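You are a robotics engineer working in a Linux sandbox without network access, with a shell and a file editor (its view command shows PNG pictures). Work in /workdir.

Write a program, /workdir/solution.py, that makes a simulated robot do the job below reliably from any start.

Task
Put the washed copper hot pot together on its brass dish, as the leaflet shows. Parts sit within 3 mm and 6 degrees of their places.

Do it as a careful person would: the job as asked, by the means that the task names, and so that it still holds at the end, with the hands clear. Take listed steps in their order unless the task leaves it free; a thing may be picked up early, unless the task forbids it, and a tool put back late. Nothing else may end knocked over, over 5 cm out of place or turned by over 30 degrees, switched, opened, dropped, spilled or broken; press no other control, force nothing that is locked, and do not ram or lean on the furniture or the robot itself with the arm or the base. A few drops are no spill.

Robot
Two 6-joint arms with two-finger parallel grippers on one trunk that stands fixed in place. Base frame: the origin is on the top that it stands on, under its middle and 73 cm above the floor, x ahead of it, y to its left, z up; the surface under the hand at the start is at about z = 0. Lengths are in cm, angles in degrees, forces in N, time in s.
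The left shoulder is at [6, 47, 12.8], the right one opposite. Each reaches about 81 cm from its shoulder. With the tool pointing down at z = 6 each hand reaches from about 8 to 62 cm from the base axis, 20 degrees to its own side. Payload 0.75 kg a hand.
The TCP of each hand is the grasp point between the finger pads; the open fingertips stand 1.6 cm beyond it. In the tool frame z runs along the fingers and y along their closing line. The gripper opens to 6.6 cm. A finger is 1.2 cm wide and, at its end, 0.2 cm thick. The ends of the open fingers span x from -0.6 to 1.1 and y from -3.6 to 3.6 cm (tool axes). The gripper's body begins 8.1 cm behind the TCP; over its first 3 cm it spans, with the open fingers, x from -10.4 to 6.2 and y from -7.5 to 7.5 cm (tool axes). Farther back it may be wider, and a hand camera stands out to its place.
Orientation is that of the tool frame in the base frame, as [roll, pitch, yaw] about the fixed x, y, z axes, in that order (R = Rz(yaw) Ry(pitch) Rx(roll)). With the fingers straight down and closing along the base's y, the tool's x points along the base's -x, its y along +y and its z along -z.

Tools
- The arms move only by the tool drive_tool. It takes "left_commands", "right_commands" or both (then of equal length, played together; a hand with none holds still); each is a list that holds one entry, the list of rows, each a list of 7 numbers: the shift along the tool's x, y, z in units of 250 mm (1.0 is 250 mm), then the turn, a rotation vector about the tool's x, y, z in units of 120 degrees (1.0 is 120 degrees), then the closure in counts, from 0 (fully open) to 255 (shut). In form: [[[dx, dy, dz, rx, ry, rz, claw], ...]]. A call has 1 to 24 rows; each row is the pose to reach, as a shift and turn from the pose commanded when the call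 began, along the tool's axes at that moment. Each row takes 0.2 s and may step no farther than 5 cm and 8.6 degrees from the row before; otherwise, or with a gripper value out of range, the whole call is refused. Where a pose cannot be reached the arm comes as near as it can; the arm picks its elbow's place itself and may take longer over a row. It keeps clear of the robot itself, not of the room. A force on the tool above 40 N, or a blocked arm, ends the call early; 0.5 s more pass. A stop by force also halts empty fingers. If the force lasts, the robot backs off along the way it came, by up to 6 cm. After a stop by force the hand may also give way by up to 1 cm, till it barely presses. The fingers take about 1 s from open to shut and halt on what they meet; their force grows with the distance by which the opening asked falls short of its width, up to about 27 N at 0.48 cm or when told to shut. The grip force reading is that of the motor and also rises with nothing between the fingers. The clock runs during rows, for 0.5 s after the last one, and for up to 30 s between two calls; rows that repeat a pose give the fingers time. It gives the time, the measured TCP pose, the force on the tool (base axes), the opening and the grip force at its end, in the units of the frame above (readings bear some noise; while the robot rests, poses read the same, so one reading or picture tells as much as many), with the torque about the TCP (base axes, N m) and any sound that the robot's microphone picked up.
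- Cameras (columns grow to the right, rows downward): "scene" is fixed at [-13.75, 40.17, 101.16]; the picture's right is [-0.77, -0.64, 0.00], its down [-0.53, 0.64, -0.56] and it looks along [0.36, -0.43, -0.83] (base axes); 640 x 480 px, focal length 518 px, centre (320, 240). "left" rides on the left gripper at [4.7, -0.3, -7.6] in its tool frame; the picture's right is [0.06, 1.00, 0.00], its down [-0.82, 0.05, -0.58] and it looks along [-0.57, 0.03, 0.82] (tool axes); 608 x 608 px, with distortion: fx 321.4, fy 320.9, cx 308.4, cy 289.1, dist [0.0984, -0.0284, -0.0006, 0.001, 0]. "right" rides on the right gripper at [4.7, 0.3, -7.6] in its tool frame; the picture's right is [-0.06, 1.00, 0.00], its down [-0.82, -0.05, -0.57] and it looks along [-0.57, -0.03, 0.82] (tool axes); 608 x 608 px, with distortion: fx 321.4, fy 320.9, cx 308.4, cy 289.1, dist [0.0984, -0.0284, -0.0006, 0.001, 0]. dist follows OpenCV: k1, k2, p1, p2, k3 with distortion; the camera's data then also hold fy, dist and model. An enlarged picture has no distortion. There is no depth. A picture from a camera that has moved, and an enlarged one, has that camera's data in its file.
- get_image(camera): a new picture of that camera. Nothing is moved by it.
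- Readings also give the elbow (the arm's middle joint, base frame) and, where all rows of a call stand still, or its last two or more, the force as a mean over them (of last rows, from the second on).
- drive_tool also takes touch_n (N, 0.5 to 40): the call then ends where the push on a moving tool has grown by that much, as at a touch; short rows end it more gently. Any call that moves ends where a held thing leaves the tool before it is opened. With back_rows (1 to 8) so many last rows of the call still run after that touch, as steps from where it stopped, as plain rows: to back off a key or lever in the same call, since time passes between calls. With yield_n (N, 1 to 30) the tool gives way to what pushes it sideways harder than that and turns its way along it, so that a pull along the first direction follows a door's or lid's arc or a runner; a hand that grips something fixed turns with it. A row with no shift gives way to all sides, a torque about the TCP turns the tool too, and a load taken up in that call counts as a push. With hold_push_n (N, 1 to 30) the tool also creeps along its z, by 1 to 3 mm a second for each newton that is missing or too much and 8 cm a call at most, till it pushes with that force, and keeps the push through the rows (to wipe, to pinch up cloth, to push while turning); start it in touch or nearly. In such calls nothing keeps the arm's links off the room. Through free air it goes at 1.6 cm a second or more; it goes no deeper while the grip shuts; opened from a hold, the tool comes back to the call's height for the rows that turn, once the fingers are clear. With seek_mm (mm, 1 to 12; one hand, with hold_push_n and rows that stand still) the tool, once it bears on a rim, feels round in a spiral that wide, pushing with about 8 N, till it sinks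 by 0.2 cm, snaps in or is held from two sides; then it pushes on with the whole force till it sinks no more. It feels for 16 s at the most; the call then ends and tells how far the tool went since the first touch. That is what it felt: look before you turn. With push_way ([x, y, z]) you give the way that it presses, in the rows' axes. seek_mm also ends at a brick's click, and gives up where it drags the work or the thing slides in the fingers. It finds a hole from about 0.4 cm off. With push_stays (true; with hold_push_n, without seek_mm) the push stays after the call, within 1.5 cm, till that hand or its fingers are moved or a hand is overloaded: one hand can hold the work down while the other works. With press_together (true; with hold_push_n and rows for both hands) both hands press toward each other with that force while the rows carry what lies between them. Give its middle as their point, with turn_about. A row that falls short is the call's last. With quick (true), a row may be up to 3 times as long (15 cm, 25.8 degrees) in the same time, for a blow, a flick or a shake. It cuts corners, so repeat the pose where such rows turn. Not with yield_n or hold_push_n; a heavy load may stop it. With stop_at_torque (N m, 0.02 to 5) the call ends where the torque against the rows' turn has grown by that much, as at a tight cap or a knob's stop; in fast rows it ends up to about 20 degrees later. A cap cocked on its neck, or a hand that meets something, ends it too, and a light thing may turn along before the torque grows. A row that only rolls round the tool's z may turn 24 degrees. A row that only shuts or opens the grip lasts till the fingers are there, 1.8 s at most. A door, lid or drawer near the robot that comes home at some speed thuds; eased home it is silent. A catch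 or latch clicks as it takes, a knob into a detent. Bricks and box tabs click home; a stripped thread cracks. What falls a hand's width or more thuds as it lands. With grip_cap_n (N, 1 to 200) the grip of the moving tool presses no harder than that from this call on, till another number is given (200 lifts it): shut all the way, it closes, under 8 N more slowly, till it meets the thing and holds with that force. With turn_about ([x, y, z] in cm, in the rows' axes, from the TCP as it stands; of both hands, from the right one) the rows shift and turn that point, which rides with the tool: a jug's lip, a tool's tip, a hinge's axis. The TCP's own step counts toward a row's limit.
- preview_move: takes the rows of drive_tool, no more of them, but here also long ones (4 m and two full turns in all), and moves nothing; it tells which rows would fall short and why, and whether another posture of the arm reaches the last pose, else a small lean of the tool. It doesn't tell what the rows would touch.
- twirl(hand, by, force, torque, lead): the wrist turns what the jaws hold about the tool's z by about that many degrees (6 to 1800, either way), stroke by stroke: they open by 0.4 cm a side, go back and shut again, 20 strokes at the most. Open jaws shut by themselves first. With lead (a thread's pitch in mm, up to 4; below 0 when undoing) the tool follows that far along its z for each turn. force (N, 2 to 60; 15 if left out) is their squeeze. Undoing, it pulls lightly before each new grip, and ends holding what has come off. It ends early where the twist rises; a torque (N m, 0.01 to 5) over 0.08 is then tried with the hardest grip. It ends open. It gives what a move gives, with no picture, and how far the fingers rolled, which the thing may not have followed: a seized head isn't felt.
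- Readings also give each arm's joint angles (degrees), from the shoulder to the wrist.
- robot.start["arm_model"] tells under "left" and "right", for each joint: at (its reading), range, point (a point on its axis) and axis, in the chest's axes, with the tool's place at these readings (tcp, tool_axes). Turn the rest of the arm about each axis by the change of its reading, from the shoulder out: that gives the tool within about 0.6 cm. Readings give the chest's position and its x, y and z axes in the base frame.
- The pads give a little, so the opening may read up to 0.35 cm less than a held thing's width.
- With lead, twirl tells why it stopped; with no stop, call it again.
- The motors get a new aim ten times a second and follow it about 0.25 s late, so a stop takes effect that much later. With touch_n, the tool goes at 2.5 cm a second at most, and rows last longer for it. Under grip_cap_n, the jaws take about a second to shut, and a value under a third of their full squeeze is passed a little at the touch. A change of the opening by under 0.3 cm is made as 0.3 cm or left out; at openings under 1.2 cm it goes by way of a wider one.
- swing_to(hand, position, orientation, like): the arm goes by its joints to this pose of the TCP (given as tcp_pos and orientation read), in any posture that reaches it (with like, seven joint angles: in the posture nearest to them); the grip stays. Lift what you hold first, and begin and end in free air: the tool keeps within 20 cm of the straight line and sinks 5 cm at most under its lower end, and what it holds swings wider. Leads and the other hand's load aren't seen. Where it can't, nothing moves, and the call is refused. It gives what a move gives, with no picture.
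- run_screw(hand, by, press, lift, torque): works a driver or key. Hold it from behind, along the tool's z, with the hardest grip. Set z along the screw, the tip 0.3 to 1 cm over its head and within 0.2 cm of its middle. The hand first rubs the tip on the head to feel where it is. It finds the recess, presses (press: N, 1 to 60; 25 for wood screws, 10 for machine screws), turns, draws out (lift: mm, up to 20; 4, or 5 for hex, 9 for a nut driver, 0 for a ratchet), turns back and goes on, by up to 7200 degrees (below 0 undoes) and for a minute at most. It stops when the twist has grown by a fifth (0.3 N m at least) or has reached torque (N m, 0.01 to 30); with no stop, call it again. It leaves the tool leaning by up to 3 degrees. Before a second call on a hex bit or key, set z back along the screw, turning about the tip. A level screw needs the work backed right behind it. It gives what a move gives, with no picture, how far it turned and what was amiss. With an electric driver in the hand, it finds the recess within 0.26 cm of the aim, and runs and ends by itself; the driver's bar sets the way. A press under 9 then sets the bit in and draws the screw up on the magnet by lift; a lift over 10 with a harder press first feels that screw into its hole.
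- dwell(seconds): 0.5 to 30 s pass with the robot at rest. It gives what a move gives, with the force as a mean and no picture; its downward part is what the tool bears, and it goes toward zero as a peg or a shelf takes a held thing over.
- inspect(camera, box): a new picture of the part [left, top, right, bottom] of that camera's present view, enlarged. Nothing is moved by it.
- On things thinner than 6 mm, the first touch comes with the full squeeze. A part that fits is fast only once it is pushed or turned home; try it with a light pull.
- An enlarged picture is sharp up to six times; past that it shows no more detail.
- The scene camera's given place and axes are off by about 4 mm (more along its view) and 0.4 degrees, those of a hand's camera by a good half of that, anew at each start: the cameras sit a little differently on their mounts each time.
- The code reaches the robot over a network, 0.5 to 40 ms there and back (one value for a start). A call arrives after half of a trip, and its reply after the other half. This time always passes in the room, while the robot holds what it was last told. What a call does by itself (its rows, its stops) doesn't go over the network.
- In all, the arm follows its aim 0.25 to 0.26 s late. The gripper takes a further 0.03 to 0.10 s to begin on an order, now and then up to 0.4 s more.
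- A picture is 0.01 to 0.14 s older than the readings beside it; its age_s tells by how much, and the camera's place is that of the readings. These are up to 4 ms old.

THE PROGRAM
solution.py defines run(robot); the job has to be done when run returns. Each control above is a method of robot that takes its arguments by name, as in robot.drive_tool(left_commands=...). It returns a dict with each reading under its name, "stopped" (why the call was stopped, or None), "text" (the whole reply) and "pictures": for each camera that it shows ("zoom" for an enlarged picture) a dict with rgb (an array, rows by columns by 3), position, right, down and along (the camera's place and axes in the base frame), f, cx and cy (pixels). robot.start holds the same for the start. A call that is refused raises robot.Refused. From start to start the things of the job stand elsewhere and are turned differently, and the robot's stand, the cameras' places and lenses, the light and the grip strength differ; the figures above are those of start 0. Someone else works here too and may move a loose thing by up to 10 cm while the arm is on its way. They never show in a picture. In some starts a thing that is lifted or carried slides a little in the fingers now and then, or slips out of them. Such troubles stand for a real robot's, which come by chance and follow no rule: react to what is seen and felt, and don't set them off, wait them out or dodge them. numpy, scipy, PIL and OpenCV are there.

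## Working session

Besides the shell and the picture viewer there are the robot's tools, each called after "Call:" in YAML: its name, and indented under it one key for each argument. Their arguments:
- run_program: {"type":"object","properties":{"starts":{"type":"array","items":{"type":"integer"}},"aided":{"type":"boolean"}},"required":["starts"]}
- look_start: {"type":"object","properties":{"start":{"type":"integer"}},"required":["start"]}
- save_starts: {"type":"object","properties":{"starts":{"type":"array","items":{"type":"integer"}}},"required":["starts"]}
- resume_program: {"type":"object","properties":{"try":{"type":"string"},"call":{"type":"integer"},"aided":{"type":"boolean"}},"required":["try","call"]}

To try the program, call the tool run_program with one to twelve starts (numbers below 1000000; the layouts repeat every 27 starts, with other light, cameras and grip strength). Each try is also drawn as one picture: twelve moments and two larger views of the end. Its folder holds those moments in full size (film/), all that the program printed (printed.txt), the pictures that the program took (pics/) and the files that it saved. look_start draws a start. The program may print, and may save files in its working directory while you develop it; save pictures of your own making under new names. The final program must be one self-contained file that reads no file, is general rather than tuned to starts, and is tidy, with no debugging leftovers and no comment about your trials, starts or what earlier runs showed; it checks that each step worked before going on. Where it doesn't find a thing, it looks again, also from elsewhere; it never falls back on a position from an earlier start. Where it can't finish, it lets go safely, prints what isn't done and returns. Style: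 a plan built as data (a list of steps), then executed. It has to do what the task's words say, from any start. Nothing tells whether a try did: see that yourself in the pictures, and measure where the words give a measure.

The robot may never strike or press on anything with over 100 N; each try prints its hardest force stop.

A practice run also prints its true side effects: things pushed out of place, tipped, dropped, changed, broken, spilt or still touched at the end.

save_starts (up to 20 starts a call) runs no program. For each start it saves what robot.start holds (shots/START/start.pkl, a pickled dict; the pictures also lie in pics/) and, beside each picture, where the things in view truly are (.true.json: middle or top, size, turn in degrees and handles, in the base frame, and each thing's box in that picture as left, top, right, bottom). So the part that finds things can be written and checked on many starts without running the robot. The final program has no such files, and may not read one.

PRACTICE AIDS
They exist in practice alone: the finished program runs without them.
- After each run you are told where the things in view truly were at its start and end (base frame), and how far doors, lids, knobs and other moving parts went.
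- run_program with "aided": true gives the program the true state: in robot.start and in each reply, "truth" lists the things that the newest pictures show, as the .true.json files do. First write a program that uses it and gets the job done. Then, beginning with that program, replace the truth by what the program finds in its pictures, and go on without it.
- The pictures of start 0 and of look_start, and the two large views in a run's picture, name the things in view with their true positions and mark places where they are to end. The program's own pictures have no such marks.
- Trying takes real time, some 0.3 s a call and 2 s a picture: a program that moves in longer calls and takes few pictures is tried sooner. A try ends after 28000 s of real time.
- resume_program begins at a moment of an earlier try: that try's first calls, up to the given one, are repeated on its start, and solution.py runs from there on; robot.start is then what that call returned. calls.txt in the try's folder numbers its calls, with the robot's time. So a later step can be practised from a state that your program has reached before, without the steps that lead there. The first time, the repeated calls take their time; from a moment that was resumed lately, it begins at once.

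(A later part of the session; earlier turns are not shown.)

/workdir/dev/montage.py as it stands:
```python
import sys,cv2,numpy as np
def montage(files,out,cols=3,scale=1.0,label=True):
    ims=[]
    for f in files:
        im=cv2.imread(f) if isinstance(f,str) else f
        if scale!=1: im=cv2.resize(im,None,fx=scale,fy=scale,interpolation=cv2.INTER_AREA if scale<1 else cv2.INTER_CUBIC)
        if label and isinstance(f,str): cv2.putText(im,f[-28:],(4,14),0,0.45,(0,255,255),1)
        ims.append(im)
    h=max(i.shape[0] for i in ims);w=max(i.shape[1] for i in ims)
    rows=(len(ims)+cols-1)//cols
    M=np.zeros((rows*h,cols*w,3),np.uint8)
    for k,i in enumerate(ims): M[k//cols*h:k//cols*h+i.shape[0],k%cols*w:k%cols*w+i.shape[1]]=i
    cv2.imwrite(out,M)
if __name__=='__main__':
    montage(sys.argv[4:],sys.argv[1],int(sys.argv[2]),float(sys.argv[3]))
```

```bash
cd /workdir; ls -R runs/003_start0 | head -60; cat runs/003_start0/calls.txt; head -c 2500 runs/003_start0/printed.txt; cd runs/003_start0; python3 ../../dev/montage.py ../../dev/m1.png 3 1 dish.png pan.png grate.png ped.png pot.png lid.png pipe.png damper.png leaf_s.png; python3 -c "
import cv2
i=cv2.imread('leaf_r.png');print(i.shape);cv2.imwrite('../../dev/leaf.png',cv2.resize(i[::-1,::-1],None,fx=2,fy=2,interpolation=cv2.INTER_CUBIC))"
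```

```text
runs/003_start0:
calls.txt
damper.png
dish.png
film
film.png
grate.png
leaf_r.png
leaf_s.png
lid.png
pan.png
ped.png
pics
pipe.png
pot.png
printed.txt
solution.py

runs/003_start0/film:
00_0s.png
01_0s.png
02_0s.png
03_0s.png
04_0s.png
05_0s.png
06_0s.png
07_0s.png
08_0s.png
09_0s.png
10_0s.png
11_0s.png

runs/003_start0/pics:
000_left.json
000_left.png
000_right.json
000_right.png
000_scene.json
000_scene.png
001_zoom.json
001_zoom.png
002_zoom.json
002_zoom.png
003_zoom.json
003_zoom.png
004_zoom.json
004_zoom.png
005_zoom.json
005_zoom.png
006_zoom.json
006_zoom.png
007_zoom.json
007_zoom.png
008_zoom.json
008_zoom.png
009_zoom.json
009_zoom.png
010_zoom.json
010_zoom.png
1 0.0 s inspect
2 0.1 s inspect
3 0.1 s inspect
4 0.1 s inspect
5 0.1 s inspect
6 0.2 s inspect
7 0.2 s inspect
8 0.2 s inspect
9 0.3 s inspect
10 0.3 s inspect
leaf_r (608, 608, 3) {'position': array([ 24.04, -34.96,  41.98]), 'right': array([ 0.0619,  0.9981, -0.006 ]), 'down': array([ 0.8215, -0.0475,  0.5681]), 'along': array([ 0.5668, -0.0401, -0.8228]), 'f': 614.3, 'cx': 149.1, 'cy': 48.3, 'age_s': 0.108}
1.91 times; it has an f, cx and cy of its own
leaf_s (480, 640, 3) {'position': array([-13.75,  40.17, 101.16]), 'right': array([-0.7688, -0.6394,  0.    ]), 'down': array([-0.5293,  0.6364, -0.561 ]), 'along': array([ 0.3587, -0.4313, -0.8278]), 'f': 1242.2, 'cx': 488.0, 'cy': 576.0, 'age_s': 0.104}
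[{'name': 'brass dish', 'centre': [43.1, -15.2, 1.7], 'size': [16.6, 16.6, 1.8], 'yaw': -90.0, 'tilt': 0, 'foot_top_z': [0.8, 2.6]}, {'name': 'ash pan', 'centre': [19.3, -2.8, 2.1], 'size': [5.2, 5.2, 2.6], 'yaw': -56.0, 'tilt': 0, 'foot_top_z': [0.8, 3.4]}, {'name': 'charcoal grate', 'centre': [23.2, -29.6, 1.6], 'size': [5.6, 5.6, 1.6], 'yaw': -54.0, 'tilt': 0, 'foot_top_z': [0.8, 2.4]}, {'name': 'copper pedestal', 'centre': [39.0, 0.8, 3.8], 'size': [8.2, 8.2, 6.0], 'yaw': -48.0, 'tilt': 0, 'foot_top_z': [0.8, 6.8]}, {'name': 'copper pot', 'centre': [36.6, -50.9, 5.8], 'size': [22.1, 16.7, 10.0], 'yaw': 1.0, 'tilt': 0, 'foot_top_z': [0.8, 10.8]}, {'name': 'half lid', 'centre': [49.8, 22.4, 2.3], 'size': [17.0, 8.2, 3.0], 'yaw': 83.0, 'tilt': 0, 'foot_top_z': [0.8, 3.8]}, {'name': 'half lid', 'centre': [19.3, 22.4, 2.3], 'size': [17.0, 8.2, 3.0], 'yaw': -163.0, 'tilt': 0, 'foot_top_z': [0.8, 3.8]}, {'name': 'chimney pipe', 'centre': [25.6, -18.6, 4.1], 'size': [5.3, 5.3, 6.6], 'yaw': 153.0, 'tilt': 0, 'foot_top_z': [0.8, 7.4]}, {'name': 'damper', 'centre': [15.8, -62.5, 1.6], 'size': [5.0, 5.0, 3.2], 'yaw': 100.0, 'tilt': 0, 'foot_top_z': [0.0, 3.2]}, {'name': 'white prep board', 'centre': [35.5, -14.1, 0.4], 'size': [92.0, 35.0, 0.8], 'yaw': -89.0, 'tilt': 0, 'foot_top_z': [0.0, 0.8]}]
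{'name': 'brass dish', 'centre': [43.1, -15.2, 1.7], 'size': [16.6, 16.6, 1.8], 'yaw': -90.0, 'tilt': 0, 'foot_top_z': [0.8, 2.6]}
{'name': 'ash pan', 'centre': [19.3, -2.8, 2.1], 'size': [5.2, 5.2, 2.6], 'yaw': -56.0, 'tilt': 0, 'foot_top_z': [0.8, 3.4]}
{'name': 'charcoal grate', 'centre': [23.2, -29.6, 1.6], 'size': [5.6, 5.6, 1.6], 'yaw': -54.0, 'tilt': 0, 'foot_top_z': [0.8, 2.4]}
{'name': 'copper pedestal', 'centre': [39.0, 0.8, 3.8], 'size': [8.2, 8.2, 6.0], 'yaw': -48.0, 'tilt': 0, 'foot_top_z': [0.8, 6.8]}
{'name': 'copper pot', 'centre': [36.6, -50.9, 5.8], 'size': [22.1, 16.7, 10.0], 'yaw': 1.0, 'tilt': 0, 'foot_top(608, 608, 3)
```

View /workdir/dev/m1.png

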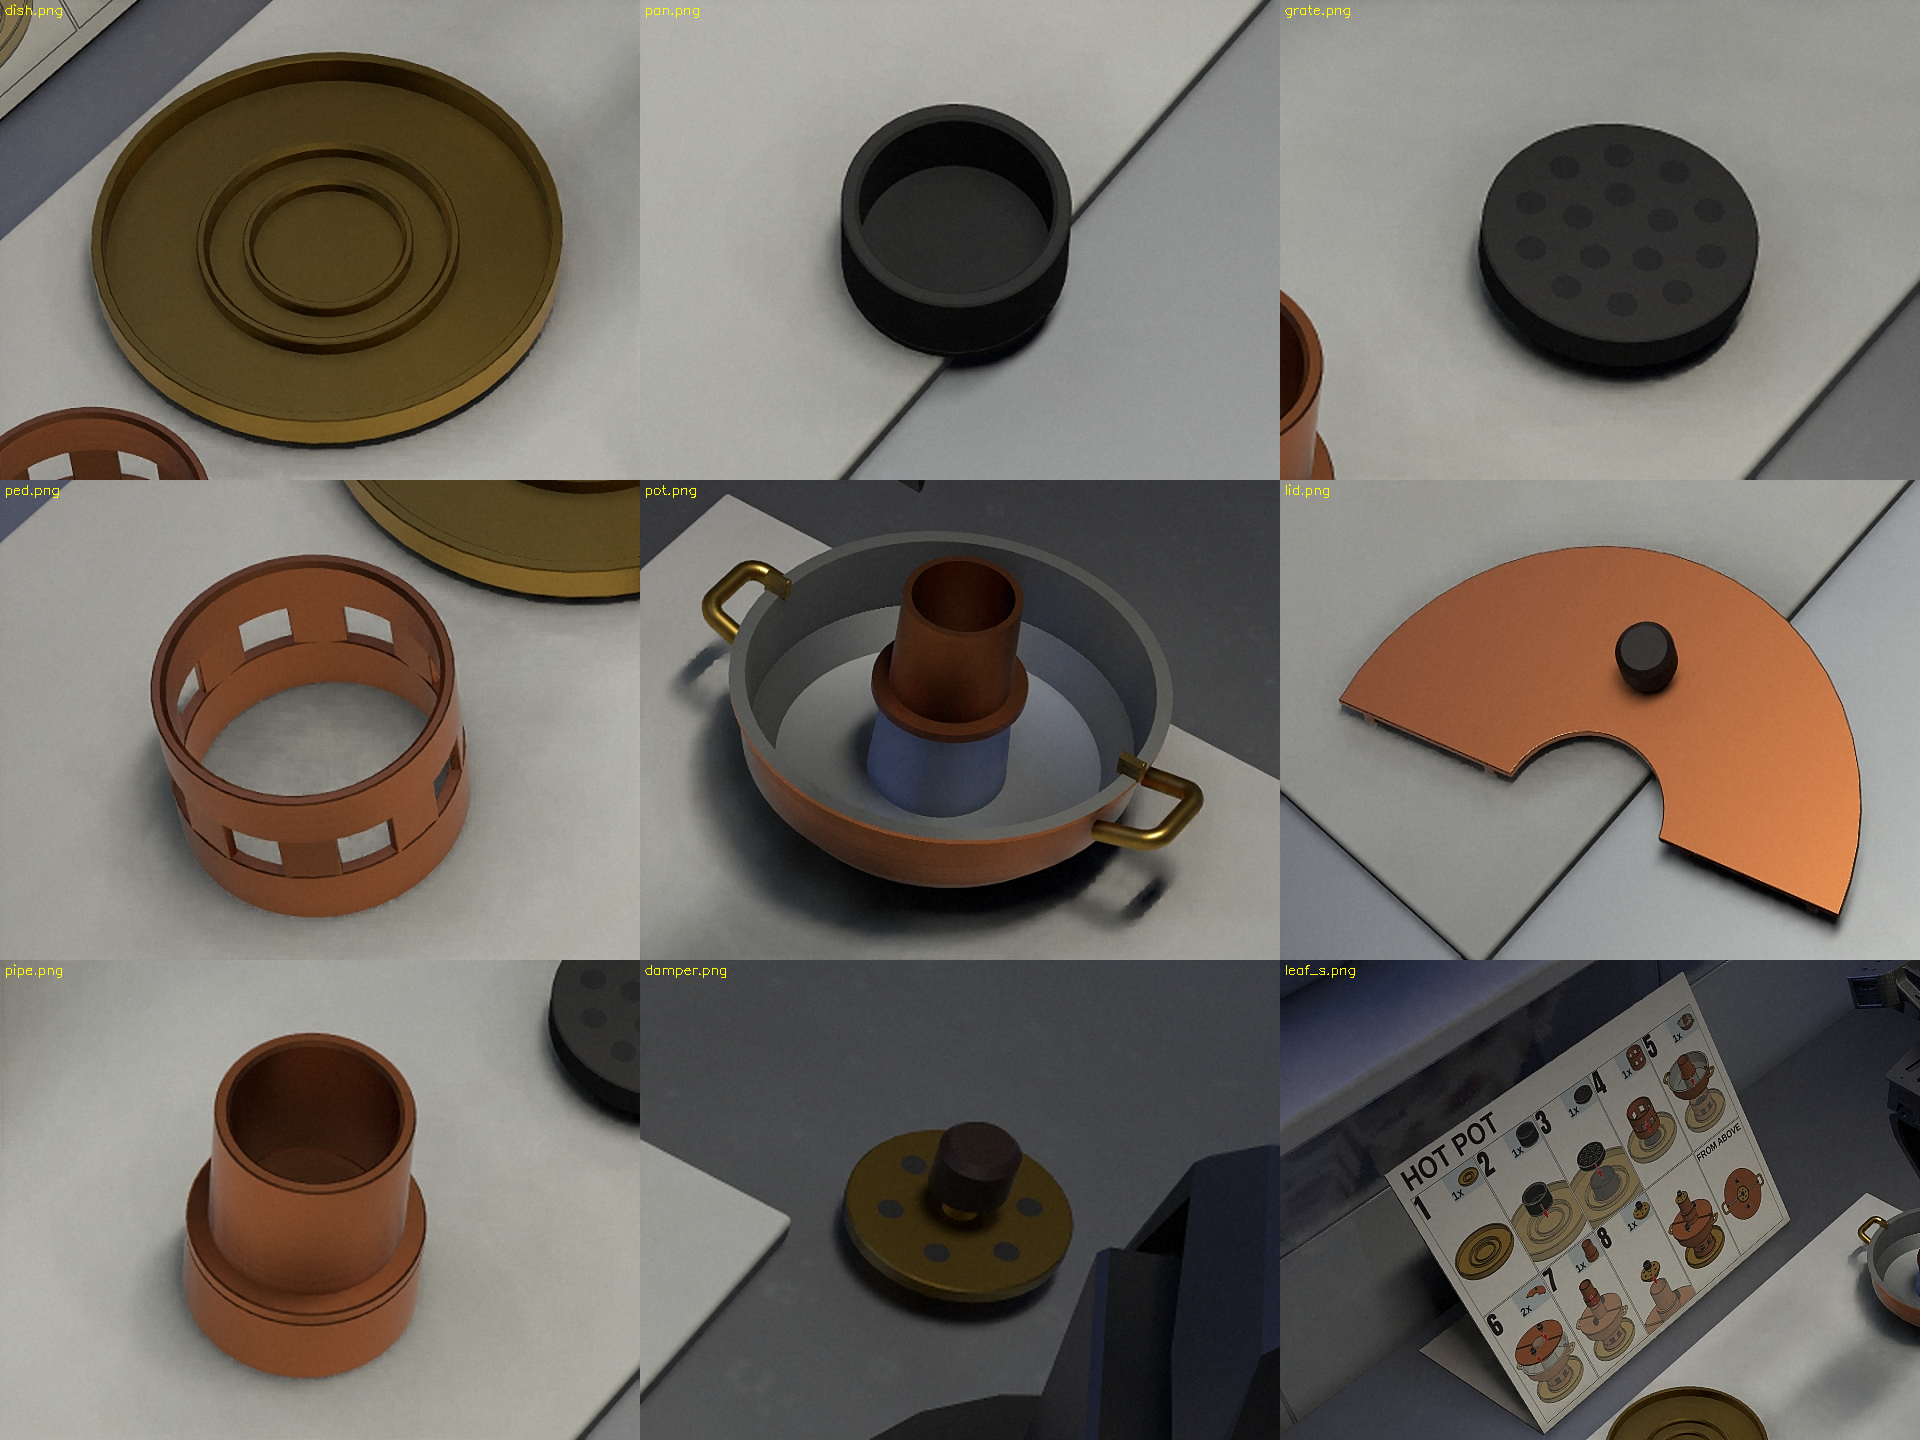

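View /workdir/dev/leaf.png

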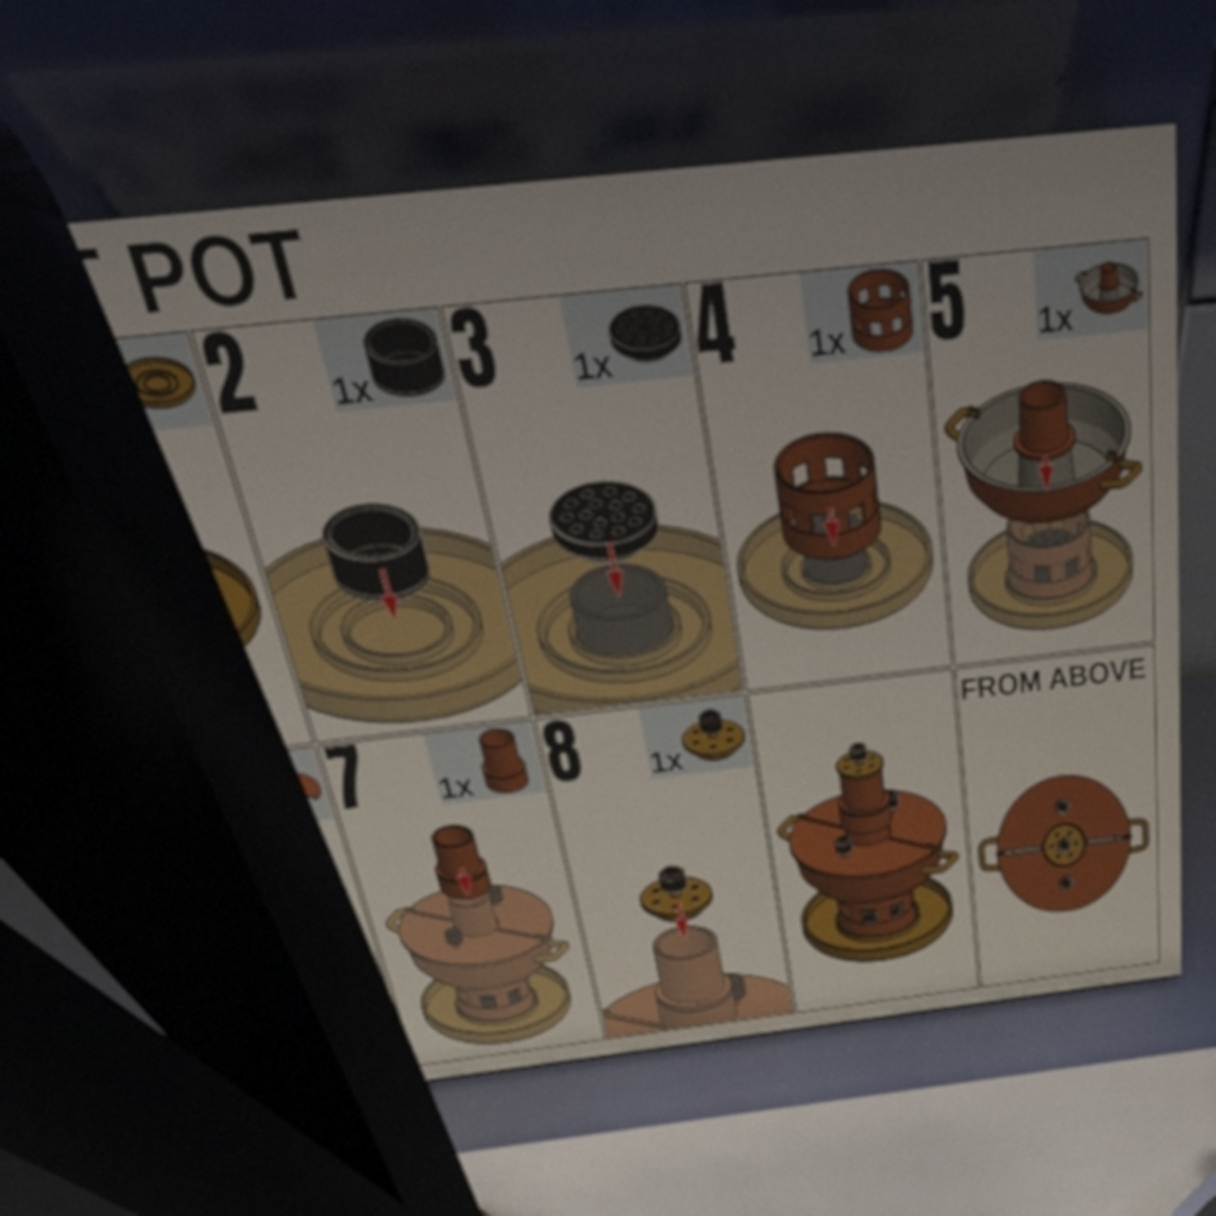

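```bash
cd /workdir; cat > dev/kin.py <<'E'
import numpy as np
from scipy.spatial.transform import Rotation as Rot
def rv(v): return Rot.from_rotvec(v).as_matrix()
def vr(R): return Rot.from_matrix(R).as_rotvec()
def pose(R,p):
    T=np.eye(4);T[:3,:3]=R;T[:3,3]=p;return T
def tcp(r,h): return pose(Rot.from_euler('xyz',r[h+'_orientation'],degrees=True).as_matrix(),r[h+'_tcp_pos'])
J=[0,1,3,4,5,6]
class Kin:
    def __init__(s,start,h):
        m=start['arm_model'][h]; C=np.array(start['chest axes']).T; c=np.array(start['chest position'])
        s.at=np.array(m['at'])[J]; s.pt=np.array(m['point'])[J]@C.T+c; s.ax=np.array(m['axis'])[J]@C.T
        s.ax/=np.linalg.norm(s.ax,axis=1)[:,None]
        s.T0=pose(Rot.from_matrix(C@np.array(m['tool_axes']).T).as_matrix(),C@m['tcp']+c); s.rng=np.array(m['range'])[J]
    def fk(s,q,jac=False):
        T=np.eye(4);P=[];A=[]
        for p,a,d in zip(s.pt,s.ax,np.radians(q-s.at)):
            P.append(T[:3,:3]@p+T[:3,3]);A.append(T[:3,:3]@a)
            R=rv(a*d);T=T@pose(R,p-R@p)
        T=T@s.T0
        if jac:
            P=np.array(P);A=np.array(A)
            return T,np.vstack([np.cross(A,T[:3,3]-P).T,A.T])
        return T
    def ik(s,T,q):
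        q=np.array(q,float)
        for i in range(60):
            F,Jm=s.fk(q,True)
            e=np.r_[T[:3,3]-F[:3,3],vr(T[:3,:3]@F[:3,:3].T)]
            if np.abs(e).max()<1e-5:break
            d=np.degrees(np.linalg.solve(Jm,e)); q+=d*min(1,15/np.abs(d).max())
        return q
E
cat > solution.py <<'E'
import sys,time,pickle; sys.path.insert(0,'/workdir/dev')
import numpy as np, cv2
from kin import *
np.set_printoptions(precision=2,suppress=True,linewidth=170)
def run(robot):
    h='right';K=Kin(robot.start,h)
    cmd=tcp(robot.start,h); q=np.array(robot.start[h+'_joint angles'])[J]
    log=[]
    def go(T,n=None,hold=0,tag=''):
        nonlocal cmd,q
        D=np.linalg.inv(cmd)@T; w=vr(D[:3,:3])
        n=n or int(max(1,np.ceil(np.linalg.norm(D[:3,3])/2.5),np.ceil(np.degrees(np.linalg.norm(w))/6)))
        rows=[list(D[:3,3]*(k/n)/25)+list(np.degrees(w)*(k/n)/120)+[0] for k in range(1,n+1)]
        rows+=[rows[-1]]*hold
        t=time.time()
        r=robot.drive_tool(right_commands=[rows]); cmd=T
        M=tcp(r,h); q=np.array(r[h+'_joint angles'])[J]
        qc=K.ik(T,q);qm=K.ik(M,q)
        print(tag,r['clock'],'%.1fs'%(time.time()-t),'cmd',T[:3,3],'err',M[:3,3]-T[:3,3],'qm',qm,'dq',qc-qm,'F',r[h+'_wrist_force'],r['stopped'])
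        log.append((T,{k:v for k,v in r.items() if k not in('pictures','scene','left','right')}))
        return r
    R=np.diag([-1.,1,-1])
    T=pose(R,[40,-15,18])
    r=go(T); print(r['text']); print(r.keys(), list(r['pictures'].keys()))
    go(T);go(T,hold=5)
    q0=K.ik(T,q)
    for j in range(6):
        print('joint',j)
        for d in [.3,.6,1,1.5,2,3,2.5,2,1.5,1,.5,0,-.5,-1,-2,0]:
            qq=q0.copy();qq[j]+=d
            go(K.fk(qq),tag=str(d))
    pickle.dump(log,open('log.pkl','wb'))
E
```

```text
(no output)
```

Call:
run_program:
  starts: [0]

```text
start 0: the program ran to its end; ended at 75 s after 99 calls; force stops 0; side effects: none; picture: runs/004_start0/film.png
truly, at the start (base frame, cm): brass dish middle [43.1, -15.2, 1.7], turned -90.0 degrees; ash pan middle [19.3, -2.8, 2.1], turned -56.0 degrees; charcoal grate middle [23.2, -29.6, 1.6], turned -54.0 degrees; copper pedestal middle [39.0, 0.8, 3.8], turned -48.0 degrees; copper pot middle [36.6, -50.9, 5.8], turned 1.0 degrees; half lid middle [49.8, 22.4, 2.3], turned 83.0 degrees; half lid middle [19.3, 22.4, 2.3], turned -163.0 degrees; chimney pipe middle [25.6, -18.6, 4.1], turned 153.0 degrees; damper middle [15.8, -62.5, 1.6], turned 100.0 degrees; white prep board middle [35.5, -14.1, 0.4], turned -89.0 degrees
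truly, at the end (base frame, cm): brass dish middle [43.1, -15.2, 1.7], turned -90.0 degrees; ash pan middle [19.3, -2.8, 2.1], turned -56.0 degrees; charcoal grate middle [23.2, -29.6, 1.6], turned -54.0 degrees; copper pedestal middle [39.0, 0.8, 3.8], turned -48.0 degrees; copper pot middle [36.6, -50.9, 5.8], turned 1.0 degrees; half lid middle [49.8, 22.4, 2.3], turned 83.0 degrees; half lid middle [19.3, 22.4, 2.3], turned -163.0 degrees; chimney pipe middle [25.6, -18.6, 4.1], turned 153.0 degrees; damper middle [15.8, -62.5, 1.6], turned 100.0 degrees; white prep board middle [35.5, -14.1, 0.4], turned -89.0 degrees; hot pot leaflet middle [67.1, -29.2, 13.3], turned -89.0 degrees
 [-2.0, -1.1, -1.0] None
0.6 64.9 0.2s cmd [ 40. -15.  18.] err [ 0.18  0.04 -0.27] qm [43.26 22.48 68.57 -0.26 89.4  43.64] dq [-0.01 -0.68  0.55  0.29 -0.28  0.19] F [-3.7, -3.7, -1.7] None
1 65.7 0.2s cmd [ 40. -15.  18.] err [ 0.18  0.05 -0.27] qm [43.26 22.5  68.54 -0.26 89.41 44.15] dq [-0.02 -0.7   0.58  0.29 -0.3   0.08] F [-2.5, -5.0, -1.5] None
1.5 66.4 0.2s cmd [ 40. -15.  18.] err [ 0.18  0.04 -0.27] qm [43.25 22.48 68.56 -0.25 89.41 44.64] dq [-0.01 -0.69  0.56  0.28 -0.29  0.09] F [2.2, 1.7, 1.6] None
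2 67.1 0.3s cmd [ 40. -15.  18.] err [ 0.17  0.01 -0.23] qm [43.23 22.42 68.58 -0.25 89.45 45.12] dq [ 0.01 -0.63  0.54  0.28 -0.33  0.11] F [-3.9, -4.3, -2.5] None
3 67.8 0.2s cmd [ 40. -15.  18.] err [ 0.17  0.02 -0.23] qm [43.24 22.44 68.55 -0.24 89.46 46.02] dq [ 0.01 -0.65  0.57  0.27 -0.35  0.2 ] F [-3.4, -3.8, -1.9] None
2.5 68.5 0.2s cmd [ 40. -15.  18.] err [ 0.17  0.01 -0.23] qm [43.23 22.42 68.58 -0.25 89.45 45.71] dq [ 0.02 -0.63  0.54  0.28 -0.34  0.01] F [2.6, 2.7, 1.5] None
2 69.3 0.2s cmd [ 40. -15.  18.] err [ 0.16  0.   -0.24] qm [43.23 22.5  68.48 -0.25 89.62 45.31] dq [ 0.02 -0.71  0.64  0.28 -0.5  -0.09] F [0.2, 0.3, -0.5] None
1.5 70.0 0.2s cmd [ 40. -15.  18.] err [ 0.15  0.   -0.24] qm [43.24 22.48 68.51 -0.25 89.61 45.02] dq [ 0.01 -0.69  0.61  0.28 -0.49 -0.3 ] F [-4.2, -2.6, -1.6] None
1 70.7 0.2s cmd [ 40. -15.  18.] err [ 0.15 -0.01 -0.24] qm [43.24 22.47 68.53 -0.26 89.59 44.52] dq [ 0.01 -0.67  0.59  0.29 -0.48 -0.29] F [2.9, 2.6, 0.8] None
0.5 71.4 0.2s cmd [ 40. -15.  18.] err [ 0.15 -0.01 -0.24] qm [43.24 22.46 68.54 -0.26 89.59 44.12] dq [ 0.01 -0.67  0.58  0.29 -0.48 -0.39] F [-2.5, -2.7, -1.8] None
0 72.1 0.3s cmd [ 40. -15.  18.] err [ 0.15 -0.01 -0.24] qm [43.24 22.46 68.54 -0.27 89.58 43.22] dq [ 0.01 -0.67  0.58  0.3  -0.47  0.  ] F [-2.8, -3.1, -2.1] None
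-0.5 72.9 0.2s cmd [ 40. -15.  18.] err [ 0.15 -0.01 -0.24] qm [43.24 22.46 68.54 -0.27 89.58 42.92] dq [ 0.01 -0.67  0.58  0.3  -0.47 -0.2 ] F [-2.8, -3.4, -1.6] None
-1 73.6 0.2s cmd [ 40. -15.  18.] err [ 0.15 -0.01 -0.24] qm [43.24 22.46 68.54 -0.28 89.58 42.63] dq [ 0.   -0.66  0.58  0.31 -0.47 -0.4 ] F [-3.0, -3.4, -1.8] None
-2 74.3 0.2s cmd [ 40. -15.  18.] err [ 0.15 -0.01 -0.24] qm [43.22 22.51 68.46 -0.22 89.68 41.2 ] dq [ 0.03 -0.72  0.66  0.25 -0.56  0.02] F [3.3, 2.3, 2.2] None
0 75.0 0.2s cmd [ 40. -15.  18.] err [ 0.15 -0.01 -0.25] qm [43.24 22.46 68.56 -0.27 89.57 43.12] dq [ 0.01 -0.67  0.56  0.3  -0.45  0.1 ] F [-0.7, -0.7, 0.7] None
```

```bash
cd /workdir; cut -c1-175 runs/004_start0/printed.txt | sed 's/cmd \[[^]]*\]//' | head -112
```

```text
 3.0 0.7s  err [-0.14 -0.3  -0.03] qm [43.17 21.66 69.39 -0.13 89.68 43.35] dq [ 0.08  0.14 -0.27  0.16 -0.57 -0.12] F [-8.9, -8.9, -5.0] None
clock: 3.0
left_tcp_pos: [39.56, 46.97, 20.34]
left_orientation: [179.8, -0.8, 179.7]
left_wrist_force: [-3.9, -0.2, -1.7]
left_ft_torque: [0.01, -0.26, 0.0]
left_opening: 6.6
left_finger_force: 0.1
left_joint angles: [0.2, -3.8, 0.0, 99.2, -0.2, 85.4, -0.1]
left_elbow: [10.01, 47.0, 43.1]
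right_tcp_pos: [39.86, -15.3, 17.97]
right_orientation: [-179.4, -0.4, 179.8]
right_wrist_force: [-8.9, -8.9, -5.0]
right_ft_torque: [-0.18, 0.31, 0.02]
right_opening: 6.6
right_finger_force: 0.1
right_joint angles: [43.1, 21.7, 0.0, 69.3, -0.1, 89.7, 43.3]
right_elbow: [18.09, -35.61, 38.51]
right joints allow a turn about the tool's z of: [130.0, -210.0]
chest position: [0.01, 0.01, 12.81]
chest axes: [[1.0, 0.0, 0.0], [0.0, 1.0, 0.0], [0.0, 0.0, 1.0]]
dict_keys(['stopped', 'text', 'clock', 'left_tcp_pos', 'left_orientation', 'left_wrist_force', 'left_ft_torque', 'left_opening', 'left_finger_force', 'left_joint angles', 'lef
 3.7 0.2s  err [-0.1  -0.24 -0.04] qm [43.19 21.81 69.17 -0.13 89.75 43.46] dq [ 0.06 -0.02 -0.05  0.16 -0.63 -0.24] F [-10.1, -9.8, -2.8] None
 5.4 0.4s  err [-0.08 -0.21 -0.01] qm [43.16 21.84 69.08 -0.06 89.75 43.44] dq [ 0.08 -0.04  0.04  0.09 -0.64 -0.22] F [-8.6, -8.3, -3.0] None
joint 0
0.3 6.1 0.3s  err [-0.   -0.25 -0.05] qm [43.36 21.8  69.21 -0.05 89.51 43.44] dq [ 0.18 -0.   -0.09  0.08 -0.4  -0.22] F [-7.6, -7.0, -2.2] None
0.6 6.8 0.2s  err [ 0.03 -0.15 -0.08] qm [43.76 22.04 68.9  -0.13 89.66 43.44] dq [ 0.09 -0.24  0.22  0.16 -0.54 -0.21] F [-10.8, -10.6, -5.2] None
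1 7.7 0.2s  err [ 0.15 -0.2  -0.04] qm [44.01 22.17 68.62 -0.13 89.81 43.39] dq [ 0.24 -0.37  0.5   0.16 -0.69 -0.16] F [-0.9, -1.5, 0.4] None
1.5 8.4 0.2s  err [ 0.18 -0.12 -0.03] qm [44.56 22.22 68.52 -0.12 89.71 43.34] dq [ 0.19 -0.42  0.6   0.15 -0.6  -0.11] F [-5.6, -5.3, -3.2] None
2 9.1 0.2s  err [ 0.15 -0.09 -0.04] qm [45.11 22.21 68.54 -0.12 89.69 43.29] dq [ 0.14 -0.42  0.58  0.15 -0.58 -0.06] F [-4.1, -3.5, -0.4] None
3 9.8 0.2s  err [ 0.11 -0.05 -0.07] qm [46.17 22.2  68.62 -0.12 89.63 43.25] dq [ 0.08 -0.41  0.5   0.15 -0.51 -0.02] F [-0.8, -1.7, 0.7] None
2.5 10.5 0.2s  err [-0.06  0.13 -0.07] qm [45.98 22.23 68.58 -0.12 89.64 43.16] dq [-0.23 -0.43  0.54  0.15 -0.53  0.07] F [-2.8, -2.7, 0.5] None
2 11.3 0.3s  err [-0.1   0.14 -0.05] qm [45.59 22.18 68.61 -0.27 89.65 43.27] dq [-0.34 -0.39  0.51  0.3  -0.54 -0.04] F [-4.5, -3.7, -2.1] None
1.5 12.0 0.2s  err [-0.02  0.09 -0.06] qm [44.97 22.23 68.56 -0.27 89.66 43.25] dq [-0.22 -0.43  0.56  0.3  -0.54 -0.03] F [-4.7, -3.8, -1.4] None
1 12.7 0.2s  err [-0.06  0.11 -0.07] qm [44.52 22.2  68.62 -0.27 89.62 43.2 ] dq [-0.27 -0.41  0.5   0.3  -0.51  0.02] F [3.4, 3.1, 3.7] None
0.5 13.4 0.2s  err [-0.09  0.16 -0.07] qm [44.07 22.28 68.49 -0.2  89.74 43.25] dq [-0.32 -0.49  0.63  0.23 -0.63 -0.02] F [4.0, 4.4, 4.7] None
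0 14.1 0.2s  err [-0.05  0.1  -0.08] qm [43.48 22.25 68.57 -0.2  89.7  43.36] dq [-0.23 -0.45  0.55  0.23 -0.59 -0.13] F [1.2, 1.9, 1.7] None
-0.5 14.9 0.2s  err [-0.05  0.12 -0.1 ] qm [42.99 22.28 68.56 -0.19 89.68 43.47] dq [-0.24 -0.48  0.56  0.22 -0.57 -0.24] F [0.9, 0.8, 1.9] None
-1 15.6 0.2s  err [-0.04  0.11 -0.09] qm [42.48 22.27 68.56 -0.2  89.69 43.36] dq [-0.23 -0.47  0.56  0.23 -0.58 -0.13] F [2.6, 4.2, 3.9] None
-2 16.3 0.3s  err [-0.03  0.1  -0.08] qm [41.45 22.27 68.53 -0.2  89.72 43.33] dq [-0.21 -0.48  0.59  0.23 -0.6  -0.11] F [1.3, 0.8, 2.2] None
0 17.0 0.2s  err [ 0.08 -0.05 -0.12] qm [43.23 22.23 68.67 -0.2  89.62 43.41] dq [ 0.02 -0.44  0.45  0.23 -0.5  -0.19] F [1.7, 2.4, 2.2] None
joint 1
0.3 17.7 0.2s  err [ 0.06 -0.07  0.12] qm [43.23 22.23 68.67 -0.2  89.62 43.41] dq [ 0.02 -0.14  0.45  0.23 -0.5  -0.19] F [-1.5, -1.7, 2.2] None
0.6 18.5 0.2s  err [0.09 0.03 0.12] qm [43.3  22.61 68.55 -0.2  89.5  43.48] dq [-0.05 -0.22  0.57  0.23 -0.38 -0.25] F [-3.9, -3.3, -1.3] None
1 19.2 0.2s  err [ 0.1  -0.02  0.37] qm [43.28 22.56 68.78 -0.27 89.24 43.46] dq [-0.03  0.23  0.34  0.3  -0.13 -0.23] F [3.1, 1.3, 4.8] None
1.5 19.9 0.2s  err [ 0.04 -0.06  0.24] qm [43.26 23.01 69.09 -0.21 89.12 43.44] dq [-0.01  0.28  0.03  0.24 -0.   -0.21] F [-2.2, -1.6, 0.5] None
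2 20.6 0.2s  err [ 0.05 -0.06  0.21] qm [43.26 23.57 69.07 -0.23 89.15 43.43] dq [-0.01  0.23  0.05  0.26 -0.04 -0.21] F [-2.1, -1.3, 3.8] None
3 21.3 0.3s  err [ 0.06 -0.08  0.26] qm [43.25 24.53 69.03 -0.26 89.21 43.4 ] dq [ 0.    0.26  0.09  0.29 -0.1  -0.18] F [-3.0, -3.0, 1.1] None
2.5 22.1 0.2s  err [ 0.03 -0.08 -0.25] qm [43.25 24.71 68.95 -0.2  89.47 43.39] dq [ 0.   -0.42  0.17  0.23 -0.36 -0.16] F [-3.7, -3.7, -0.7] None
2 22.8 0.2s  err [ 0.11 -0.02 -0.58] qm [43.26 24.69 68.82 -0.26 89.41 43.41] dq [-0.01 -0.9   0.3   0.29 -0.29 -0.18] F [3.8, 2.5, 1.0] None
1.5 23.5 0.2s  err [ 0.09 -0.04 -0.98] qm [43.26 24.68 68.84 -0.26 89.55 43.41] dq [-0.01 -1.38  0.29  0.29 -0.44 -0.18] F [-0.1, -0.2, -3.7] None
1 24.2 0.2s  err [ 0.16 -0.01 -1.07] qm [43.23 24.39 68.69 -0.25 89.56 43.39] dq [ 0.02 -1.59  0.43  0.28 -0.45 -0.16] F [11.6, 11.3, 1.9] None
0.5 24.9 0.2s  err [ 0.09  0.06 -1.18] qm [43.28 23.93 68.83 -0.1  89.46 43.35] dq [-0.04 -1.63  0.29  0.13 -0.34 -0.12] F [8.6, 8.7, -0.2] None
0 25.7 0.2s  err [ 0.14  0.03 -1.22] qm [43.27 23.5  68.79 -0.23 89.5  43.34] dq [-0.02 -1.71  0.33  0.26 -0.38 -0.11] F [7.9, 7.2, -1.8] None
-0.5 26.5 0.3s  err [ 0.03  0.03 -0.91] qm [43.29 22.42 69.11 -0.06 89.28 43.37] dq [-0.04 -1.12  0.01  0.09 -0.16 -0.14] F [12.9, 11.8, 2.9] None
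-1 27.2 0.2s  err [ 0.09  0.03 -1.11] qm [43.26 22.21 69.05 -0.13 89.33 43.34] dq [-0.01 -1.42  0.08  0.16 -0.22 -0.12] F [8.7, 9.3, 0.0] None
-2 27.9 0.2s  err [ 0.13  0.05 -1.39] qm [43.3  21.5  69.11 -0.25 89.26 43.39] dq [-0.06 -1.71  0.01  0.28 -0.15 -0.16] F [2.9, 2.9, -4.6] None
0 28.6 0.2s  err [ 0.05 -0.07 -0.14] qm [43.27 22.09 68.92 -0.26 89.43 43.35] dq [-0.02 -0.3   0.2   0.29 -0.31 -0.13] F [-10.0, -10.3, -4.4] None
joint 2
0.3 29.6 0.2s  err [ 0.14  0.03 -0.06] qm [43.29 22.05 69.14 -0.26 89.11 43.37] dq [-0.04 -0.26  0.28  0.29  0.   -0.14] F [-3.6, -4.7, -1.0] None
0.6 30.3 0.2s  err [0.23 0.09 0.02] qm [43.26 22.26 68.95 -0.27 89.38 43.35] dq [-0.02 -0.46  0.77  0.3  -0.26 -0.12] F [3.9, 2.4, 3.7] None
1 31.0 0.2s  err [0.21 0.1  0.02] qm [43.29 22.27 69.34 -0.28 89.4  43.37] dq [-0.04 -0.47  0.78  0.31 -0.28 -0.14] F [4.3, 3.6, 4.0] None
1.5 31.7 0.3s  err [0.27 0.15 0.19] qm [43.27 22.31 69.45 -0.22 89.6  43.34] dq [-0.02 -0.52  1.17  0.25 -0.49 -0.12] F [-1.7, -1.5, 0.7] None
2 32.4 0.2s  err [0.25 0.12 0.11] qm [43.26 22.29 70.13 -0.24 89.52 43.33] dq [-0.01 -0.5   1.    0.27 -0.4  -0.1 ] F [2.6, 3.3, 4.0] None
3 33.2 0.2s  err [0.28 0.11 0.1 ] qm [43.24 22.3  71.13 -0.27 89.49 43.29] dq [ 0.01 -0.51  0.99  0.3  -0.37 -0.07] F [4.1, 3.3, 4.8] None
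2.5 33.9 0.2s  err [ 0.11 -0.05 -0.16] qm [43.24 22.32 71.13 -0.27 89.62 43.29] dq [ 0.01 -0.52  0.49  0.3  -0.5  -0.06] F [-9.1, -7.2, -4.4] None
2 34.6 0.2s  err [-0.03 -0.15 -0.27] qm [43.26 22.24 70.96 -0.26 89.72 43.32] dq [-0.02 -0.44  0.16  0.29 -0.6  -0.09] F [-9.5, -9.3, -4.7] None
1.5 35.3 0.2s  err [-0.03 -0.16 -0.33] qm [43.29 22.33 70.44 -0.32 89.79 43.35] dq [-0.04 -0.54  0.18  0.35 -0.68 -0.12] F [-8.1, -8.7, -4.5] None
1 36.0 0.2s  err [ 0.02 -0.09 -0.29] qm [43.29 22.35 69.82 -0.3  89.69 43.36] dq [-0.04 -0.56  0.3   0.33 -0.57 -0.13] F [-9.5, -9.9, -4.1] None
0.5 36.8 0.3s  err [-0.08 -0.1  -0.39] qm [43.28 22.3  69.59 -0.08 89.63 43.35] dq [-0.03 -0.51  0.03  0.11 -0.51 -0.12] F [-6.0, -6.1, -2.6] None
0 37.5 0.2s  err [ 0.02 -0.01 -0.24] qm [43.26 22.42 68.61 -0.06 89.78 43.34] dq [-0.01 -0.63  0.51  0.09 -0.66 -0.11] F [-10.8, -9.4, -5.4] None
-0.5 38.2 0.2s  err [-0.04 -0.06 -0.48] qm [43.29 22.36 68.65 -0.12 89.43 43.37] dq [-0.04 -0.57 -0.03  0.15 -0.32 -0.14] F [-3.3, -2.7, -0.8] None
-1 38.9 0.2s  err [-0.08 -0.11 -0.56] qm [43.3  22.33 68.34 -0.18 89.42 43.39] dq [-0.06 -0.54 -0.22  0.21 -0.31 -0.16] F [-6.0, -6.1, -5.6] None
-2 39.6 0.2s  err [ 0.01 -0.07 -0.34] qm [43.28 22.38 66.84 -0.22 89.67 43.36] dq [-0.04 -0.59  0.28  0.25 -0.56 -0.13] F [-10.0, -8.2, -6.6] None
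0 40.4 0.2s  err [ 0.1   0.02 -0.18] qm [43.31 22.31 68.65 -0.26 89.48 43.39] dq [-0.06 -0.52  0.47  0.29 -0.36 -0.16] F [7.3, 5.2, 4.4] None
joint 3
0.3 41.1 0.2s  err [ 0.11 -0.01 -0.22] qm [43.25 22.36 68.66  0.09 89.51 43.33] dq [-0.   -0.56  0.46  0.24 -0.39 -0.1 ] F [-4.2, -3.2, -2.2] None
0.6 41.8 0.3s  err [ 0.1  -0.01 -0.22] qm [43.26 22.34 68.69  0.37 89.5  43.34] dq [-0.01 -0.55  0.43  0.26 -0.39 -0.11] F [-3.3, -2.6, -1.1] None
1 42.5 0.2s  err [ 0.12 -0.03 -0.22] qm [43.28 22.34 68.69  0.65 89.51 43.35] dq [-0.03 -0.55  0.43  0.38 -0.39 -0.12] F [2.0, 1.9, 2.3] None
1.5 43.2 0.2s  err [ 0.15 -0.04 -0.23] qm [43.28 22.39 68.63  1.08 89.54 43.35] dq [-0.03 -0.59  0.49  0.45 -0.43 -0.12] F [3.4, 2.7, 1.2] None
2 44.0 0.2s  err [ 0.16 -0.04 -0.24] qm [43.25 22.42 68.6   1.64 89.55 43.32] dq [ 0.   -0.62  0.52  0.39 -0.43 -0.09] F [2.3, 2.3, 1.6] None
3 44.7 0.2s  err [ 0.11 -0.04 -0.24] qm [43.29 22.35 68.69  2.63 89.55 43.37] dq [-0.04 -0.56  0.43  0.4  -0.44 -0.14] F [-3.8, -4.1, -1.5] None
2.5 45.4 0.2s  err [ 0.06 -0.   -0.25] qm [43.28 22.43 68.59  2.34 89.71 43.25] dq [-0.03 -0.64  0.53  0.19 -0.59 -0.02] F [-3.4, -4.4, -2.7] None
2 46.1 0.2s  err [ 0.09  0.   -0.25] qm [43.28 22.37 68.7   1.78 89.51 43.25] dq [-0.03 -0.58  0.42  0.25 -0.39 -0.02] F [2.6, 2.0, 2.5] None
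1.5 46.8 0.3s  err [ 0.08  0.03 -0.26] qm [43.28 22.39 68.68  1.36 89.49 43.25] dq [-0.03 -0.59  0.44  0.17 -0.38 -0.02] F [-3.2, -2.3, -1.2] None
1 47.6 0.2s  err [ 0.03 -0.   -0.24] qm [43.26 22.36 68.71  0.93 89.63 43.23] dq [-0.02 -0.56  0.41  0.1  -0.51 -0.01] F [-9.3, -8.5, -4.6] None
0.5 48.3 0.2s  err [ 0.07  0.03 -0.23] qm [43.26 22.41 68.6   0.44 89.6  43.23] dq [-0.01 -0.62  0.52  0.09 -0.48 -0.01] F [2.8, 2.1, 2.6] None
0 49.0 0.2s  err [ 0.08  0.02 -0.23] qm [43.24 22.34 68.71 -0.06 89.47 43.21] dq [ 0.01 -0.55  0.42  0.09 -0.36  0.01] F [-3.8, -2.2, -1.2] None
-0.5 49.7 0.2s  err [ 0.05  0.04 -0.26] qm [43.27 22.37 68.73 -0.55 89.48 43.26] dq [-0.03 -0.57  0.39  0.08 -0.37 -0.03] F [-3.6, -2.8, -2.5] None
-1 50.4 0.2s  err [ 0.    0.   -0.17] qm [43.23 22.39 68.53 -0.91 89.86 43.22] dq [ 0.02 -0.59  0.59 -0.06 -0.75  0.01] F [-10.5, -10.4, -5.0] None
-2 51.2 0.2s  err [ 0.03  0.05 -0.19] qm [43.26 22.42 68.51 -1.97 89.74 43.18] dq [-0.02 -0.63  0.61  0.   -0.63  0.05] F [2.4, 2.4, 3.2] None
0 51.9 0.3s  err [ 0.08 -0.01 -0.19] qm [43.24 22.35 68.62 -0.13 89.62 43.12] dq [ 0.01 -0.55  0.5   0.16 -0.51  0.11] F [-0.1, -0.1, 1.0] None
joint 4
0.3 52.6 0.2s  err [ 0.15  0.08 -0.19] qm [43.24 22.42 68.51 -0.06 89.73 43.12] dq [ 0.01 -0.63  0.61  0.09 -0.32  0.11] F [-1.1, 0.0, 0.4] None
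0.6 53.3 0.2s  err [ 0.16  0.08 -0.2 ] qm [43.23 22.43 68.51 -0.07 90.   43.21] dq [ 0.02 -0.64  0.61  0.1  -0.29  0.02] F [-0.7, 0.3, 0.1] None
1 54.0 0.2s  err [ 0.2   0.13 -0.19] qm [43.24 22.48 68.42 -0.08 90.33 43.21] dq [ 0.01 -0.69  0.7   0.11 -0.21  0.02] F [-1.1, 0.2, -0.4] None
1.5 54.8 0.2s  err [ 0.27  0.18 -0.22] qm [43.23 22.5  68.44 -0.09 90.58 43.2 ] dq [ 0.02 -0.7   0.68  0.12  0.04  0.03] F [0.6, 1.3, 0.0] None
2 55.5 0.2s  err [ 0.13  0.06 -0.21] qm [43.25 22.46 68.5  -0.12 91.54 43.21] dq [-0.01 -0.67  0.62  0.15 -0.43  0.02] F [-5.1, -3.8, -2.7] None
3 56.2 0.2s  err [ 0.19  0.11 -0.21] qm [43.25 22.41 68.56 -0.14 92.23 43.19] dq [-0.01 -0.62  0.56  0.17 -0.12  0.04] F [0.4, 0.1, 0.0] None
2.5 56.9 0.3s  err [ 0.05 -0.02 -0.2 ] qm [43.22 22.43 68.53 -0.07 92.32 43.16] dq [ 0.02 -0.64  0.59  0.1  -0.7   0.07] F [-0.9, -0.7, 0.9] None
2 57.6 0.2s  err [ 0.08 -0.02 -0.21] qm [43.2  22.42 68.56 -0.05 91.73 43.15] dq [ 0.05 -0.63  0.56  0.08 -0.61  0.08] F [4.1, 2.8, 3.1] None
1.5 58.4 0.2s  err [ 0.05 -0.03 -0.23] qm [43.24 22.48 68.51 -0.11 91.38 43.19] dq [ 0.01 -0.68  0.61  0.14 -0.76  0.03] F [-1.3, -1.3, 1.2] None
1 59.1 0.2s  err [ 0.03 -0.04 -0.24] qm [43.24 22.5  68.5  -0.1  90.93 43.2 ] dq [ 0.01 -0.7   0.62  0.13 -0.82  0.02] F [-1.0, -0.1, 1.2] None
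0.5 59.8 0.2s  err [ 0.16  0.05 -0.25] qm [43.23 22.51 68.49 -0.14 90.02 43.21] dq [ 0.01 -0.71  0.63  0.17 -0.4   0.02] F [3.9, 4.5, 3.6] None
0 60.5 0.2s  err [ 0.07 -0.02 -0.26] qm [43.24 22.43 68.63 -0.13 89.67 43.22] dq [ 0.01 -0.64  0.49  0.16 -0.56  0.01] F [2.2, 2.5, 2.0] None
-0.5 61.2 0.2s  err [-0.05 -0.14 -0.25] qm [43.23 22.44 68.58 -0.13 89.7  43.11] dq [ 0.01 -0.65  0.54  0.16 -1.09  0.11] F [-9.6, -9.1, -3.1] None
-1 62.0 0.3s  err [ 0.06 -0.05 -0.25] qm [43.24 22.42 68.62 -0.18 88.77 43.13] dq [ 0.   -0.63  0.5   0.21 -0.66  0.1 ] F [-1.4, -1.0, 1.0] None
-2 62.8 0.2s  err [ 0.04 -0.11 -0.27] qm [43.22 22.48 68.55 -0.22 88.   43.11] dq [ 0.02 -0.69  0.57  0.25 -0.89  0.12] F [-4.7, -4.8, -1.2] None
0 63.5 0.2s  err [ 0.23  0.09 -0.27] qm [43.23 22.47 68.58 -0.19 89.18 43.11] dq [ 0.02 -0.68  0.54  0.22 -0.07  0.12] F [-2.3, -1.8, -1.2] None
joint 5
0.3 64.2 0.2s  err [ 0.22  0.08 -0.27] qm [43.26 22.49 68.55 -0.26 89.26 43.14] dq [-0.01 -0.7   0.57  0.29 -0.15  0.38] F [-2.0, -1.1, -1.0] None
0.6 64.9 0.2s  err [ 0.18  0.04 -0.27] qm [43.26 22.48 68.57 -0.26 89.4  43.64] dq [-0.01 -0.68  0.55  0.29 -0.28  0.19] F [-3.7, -3.7, -1.7] None
```

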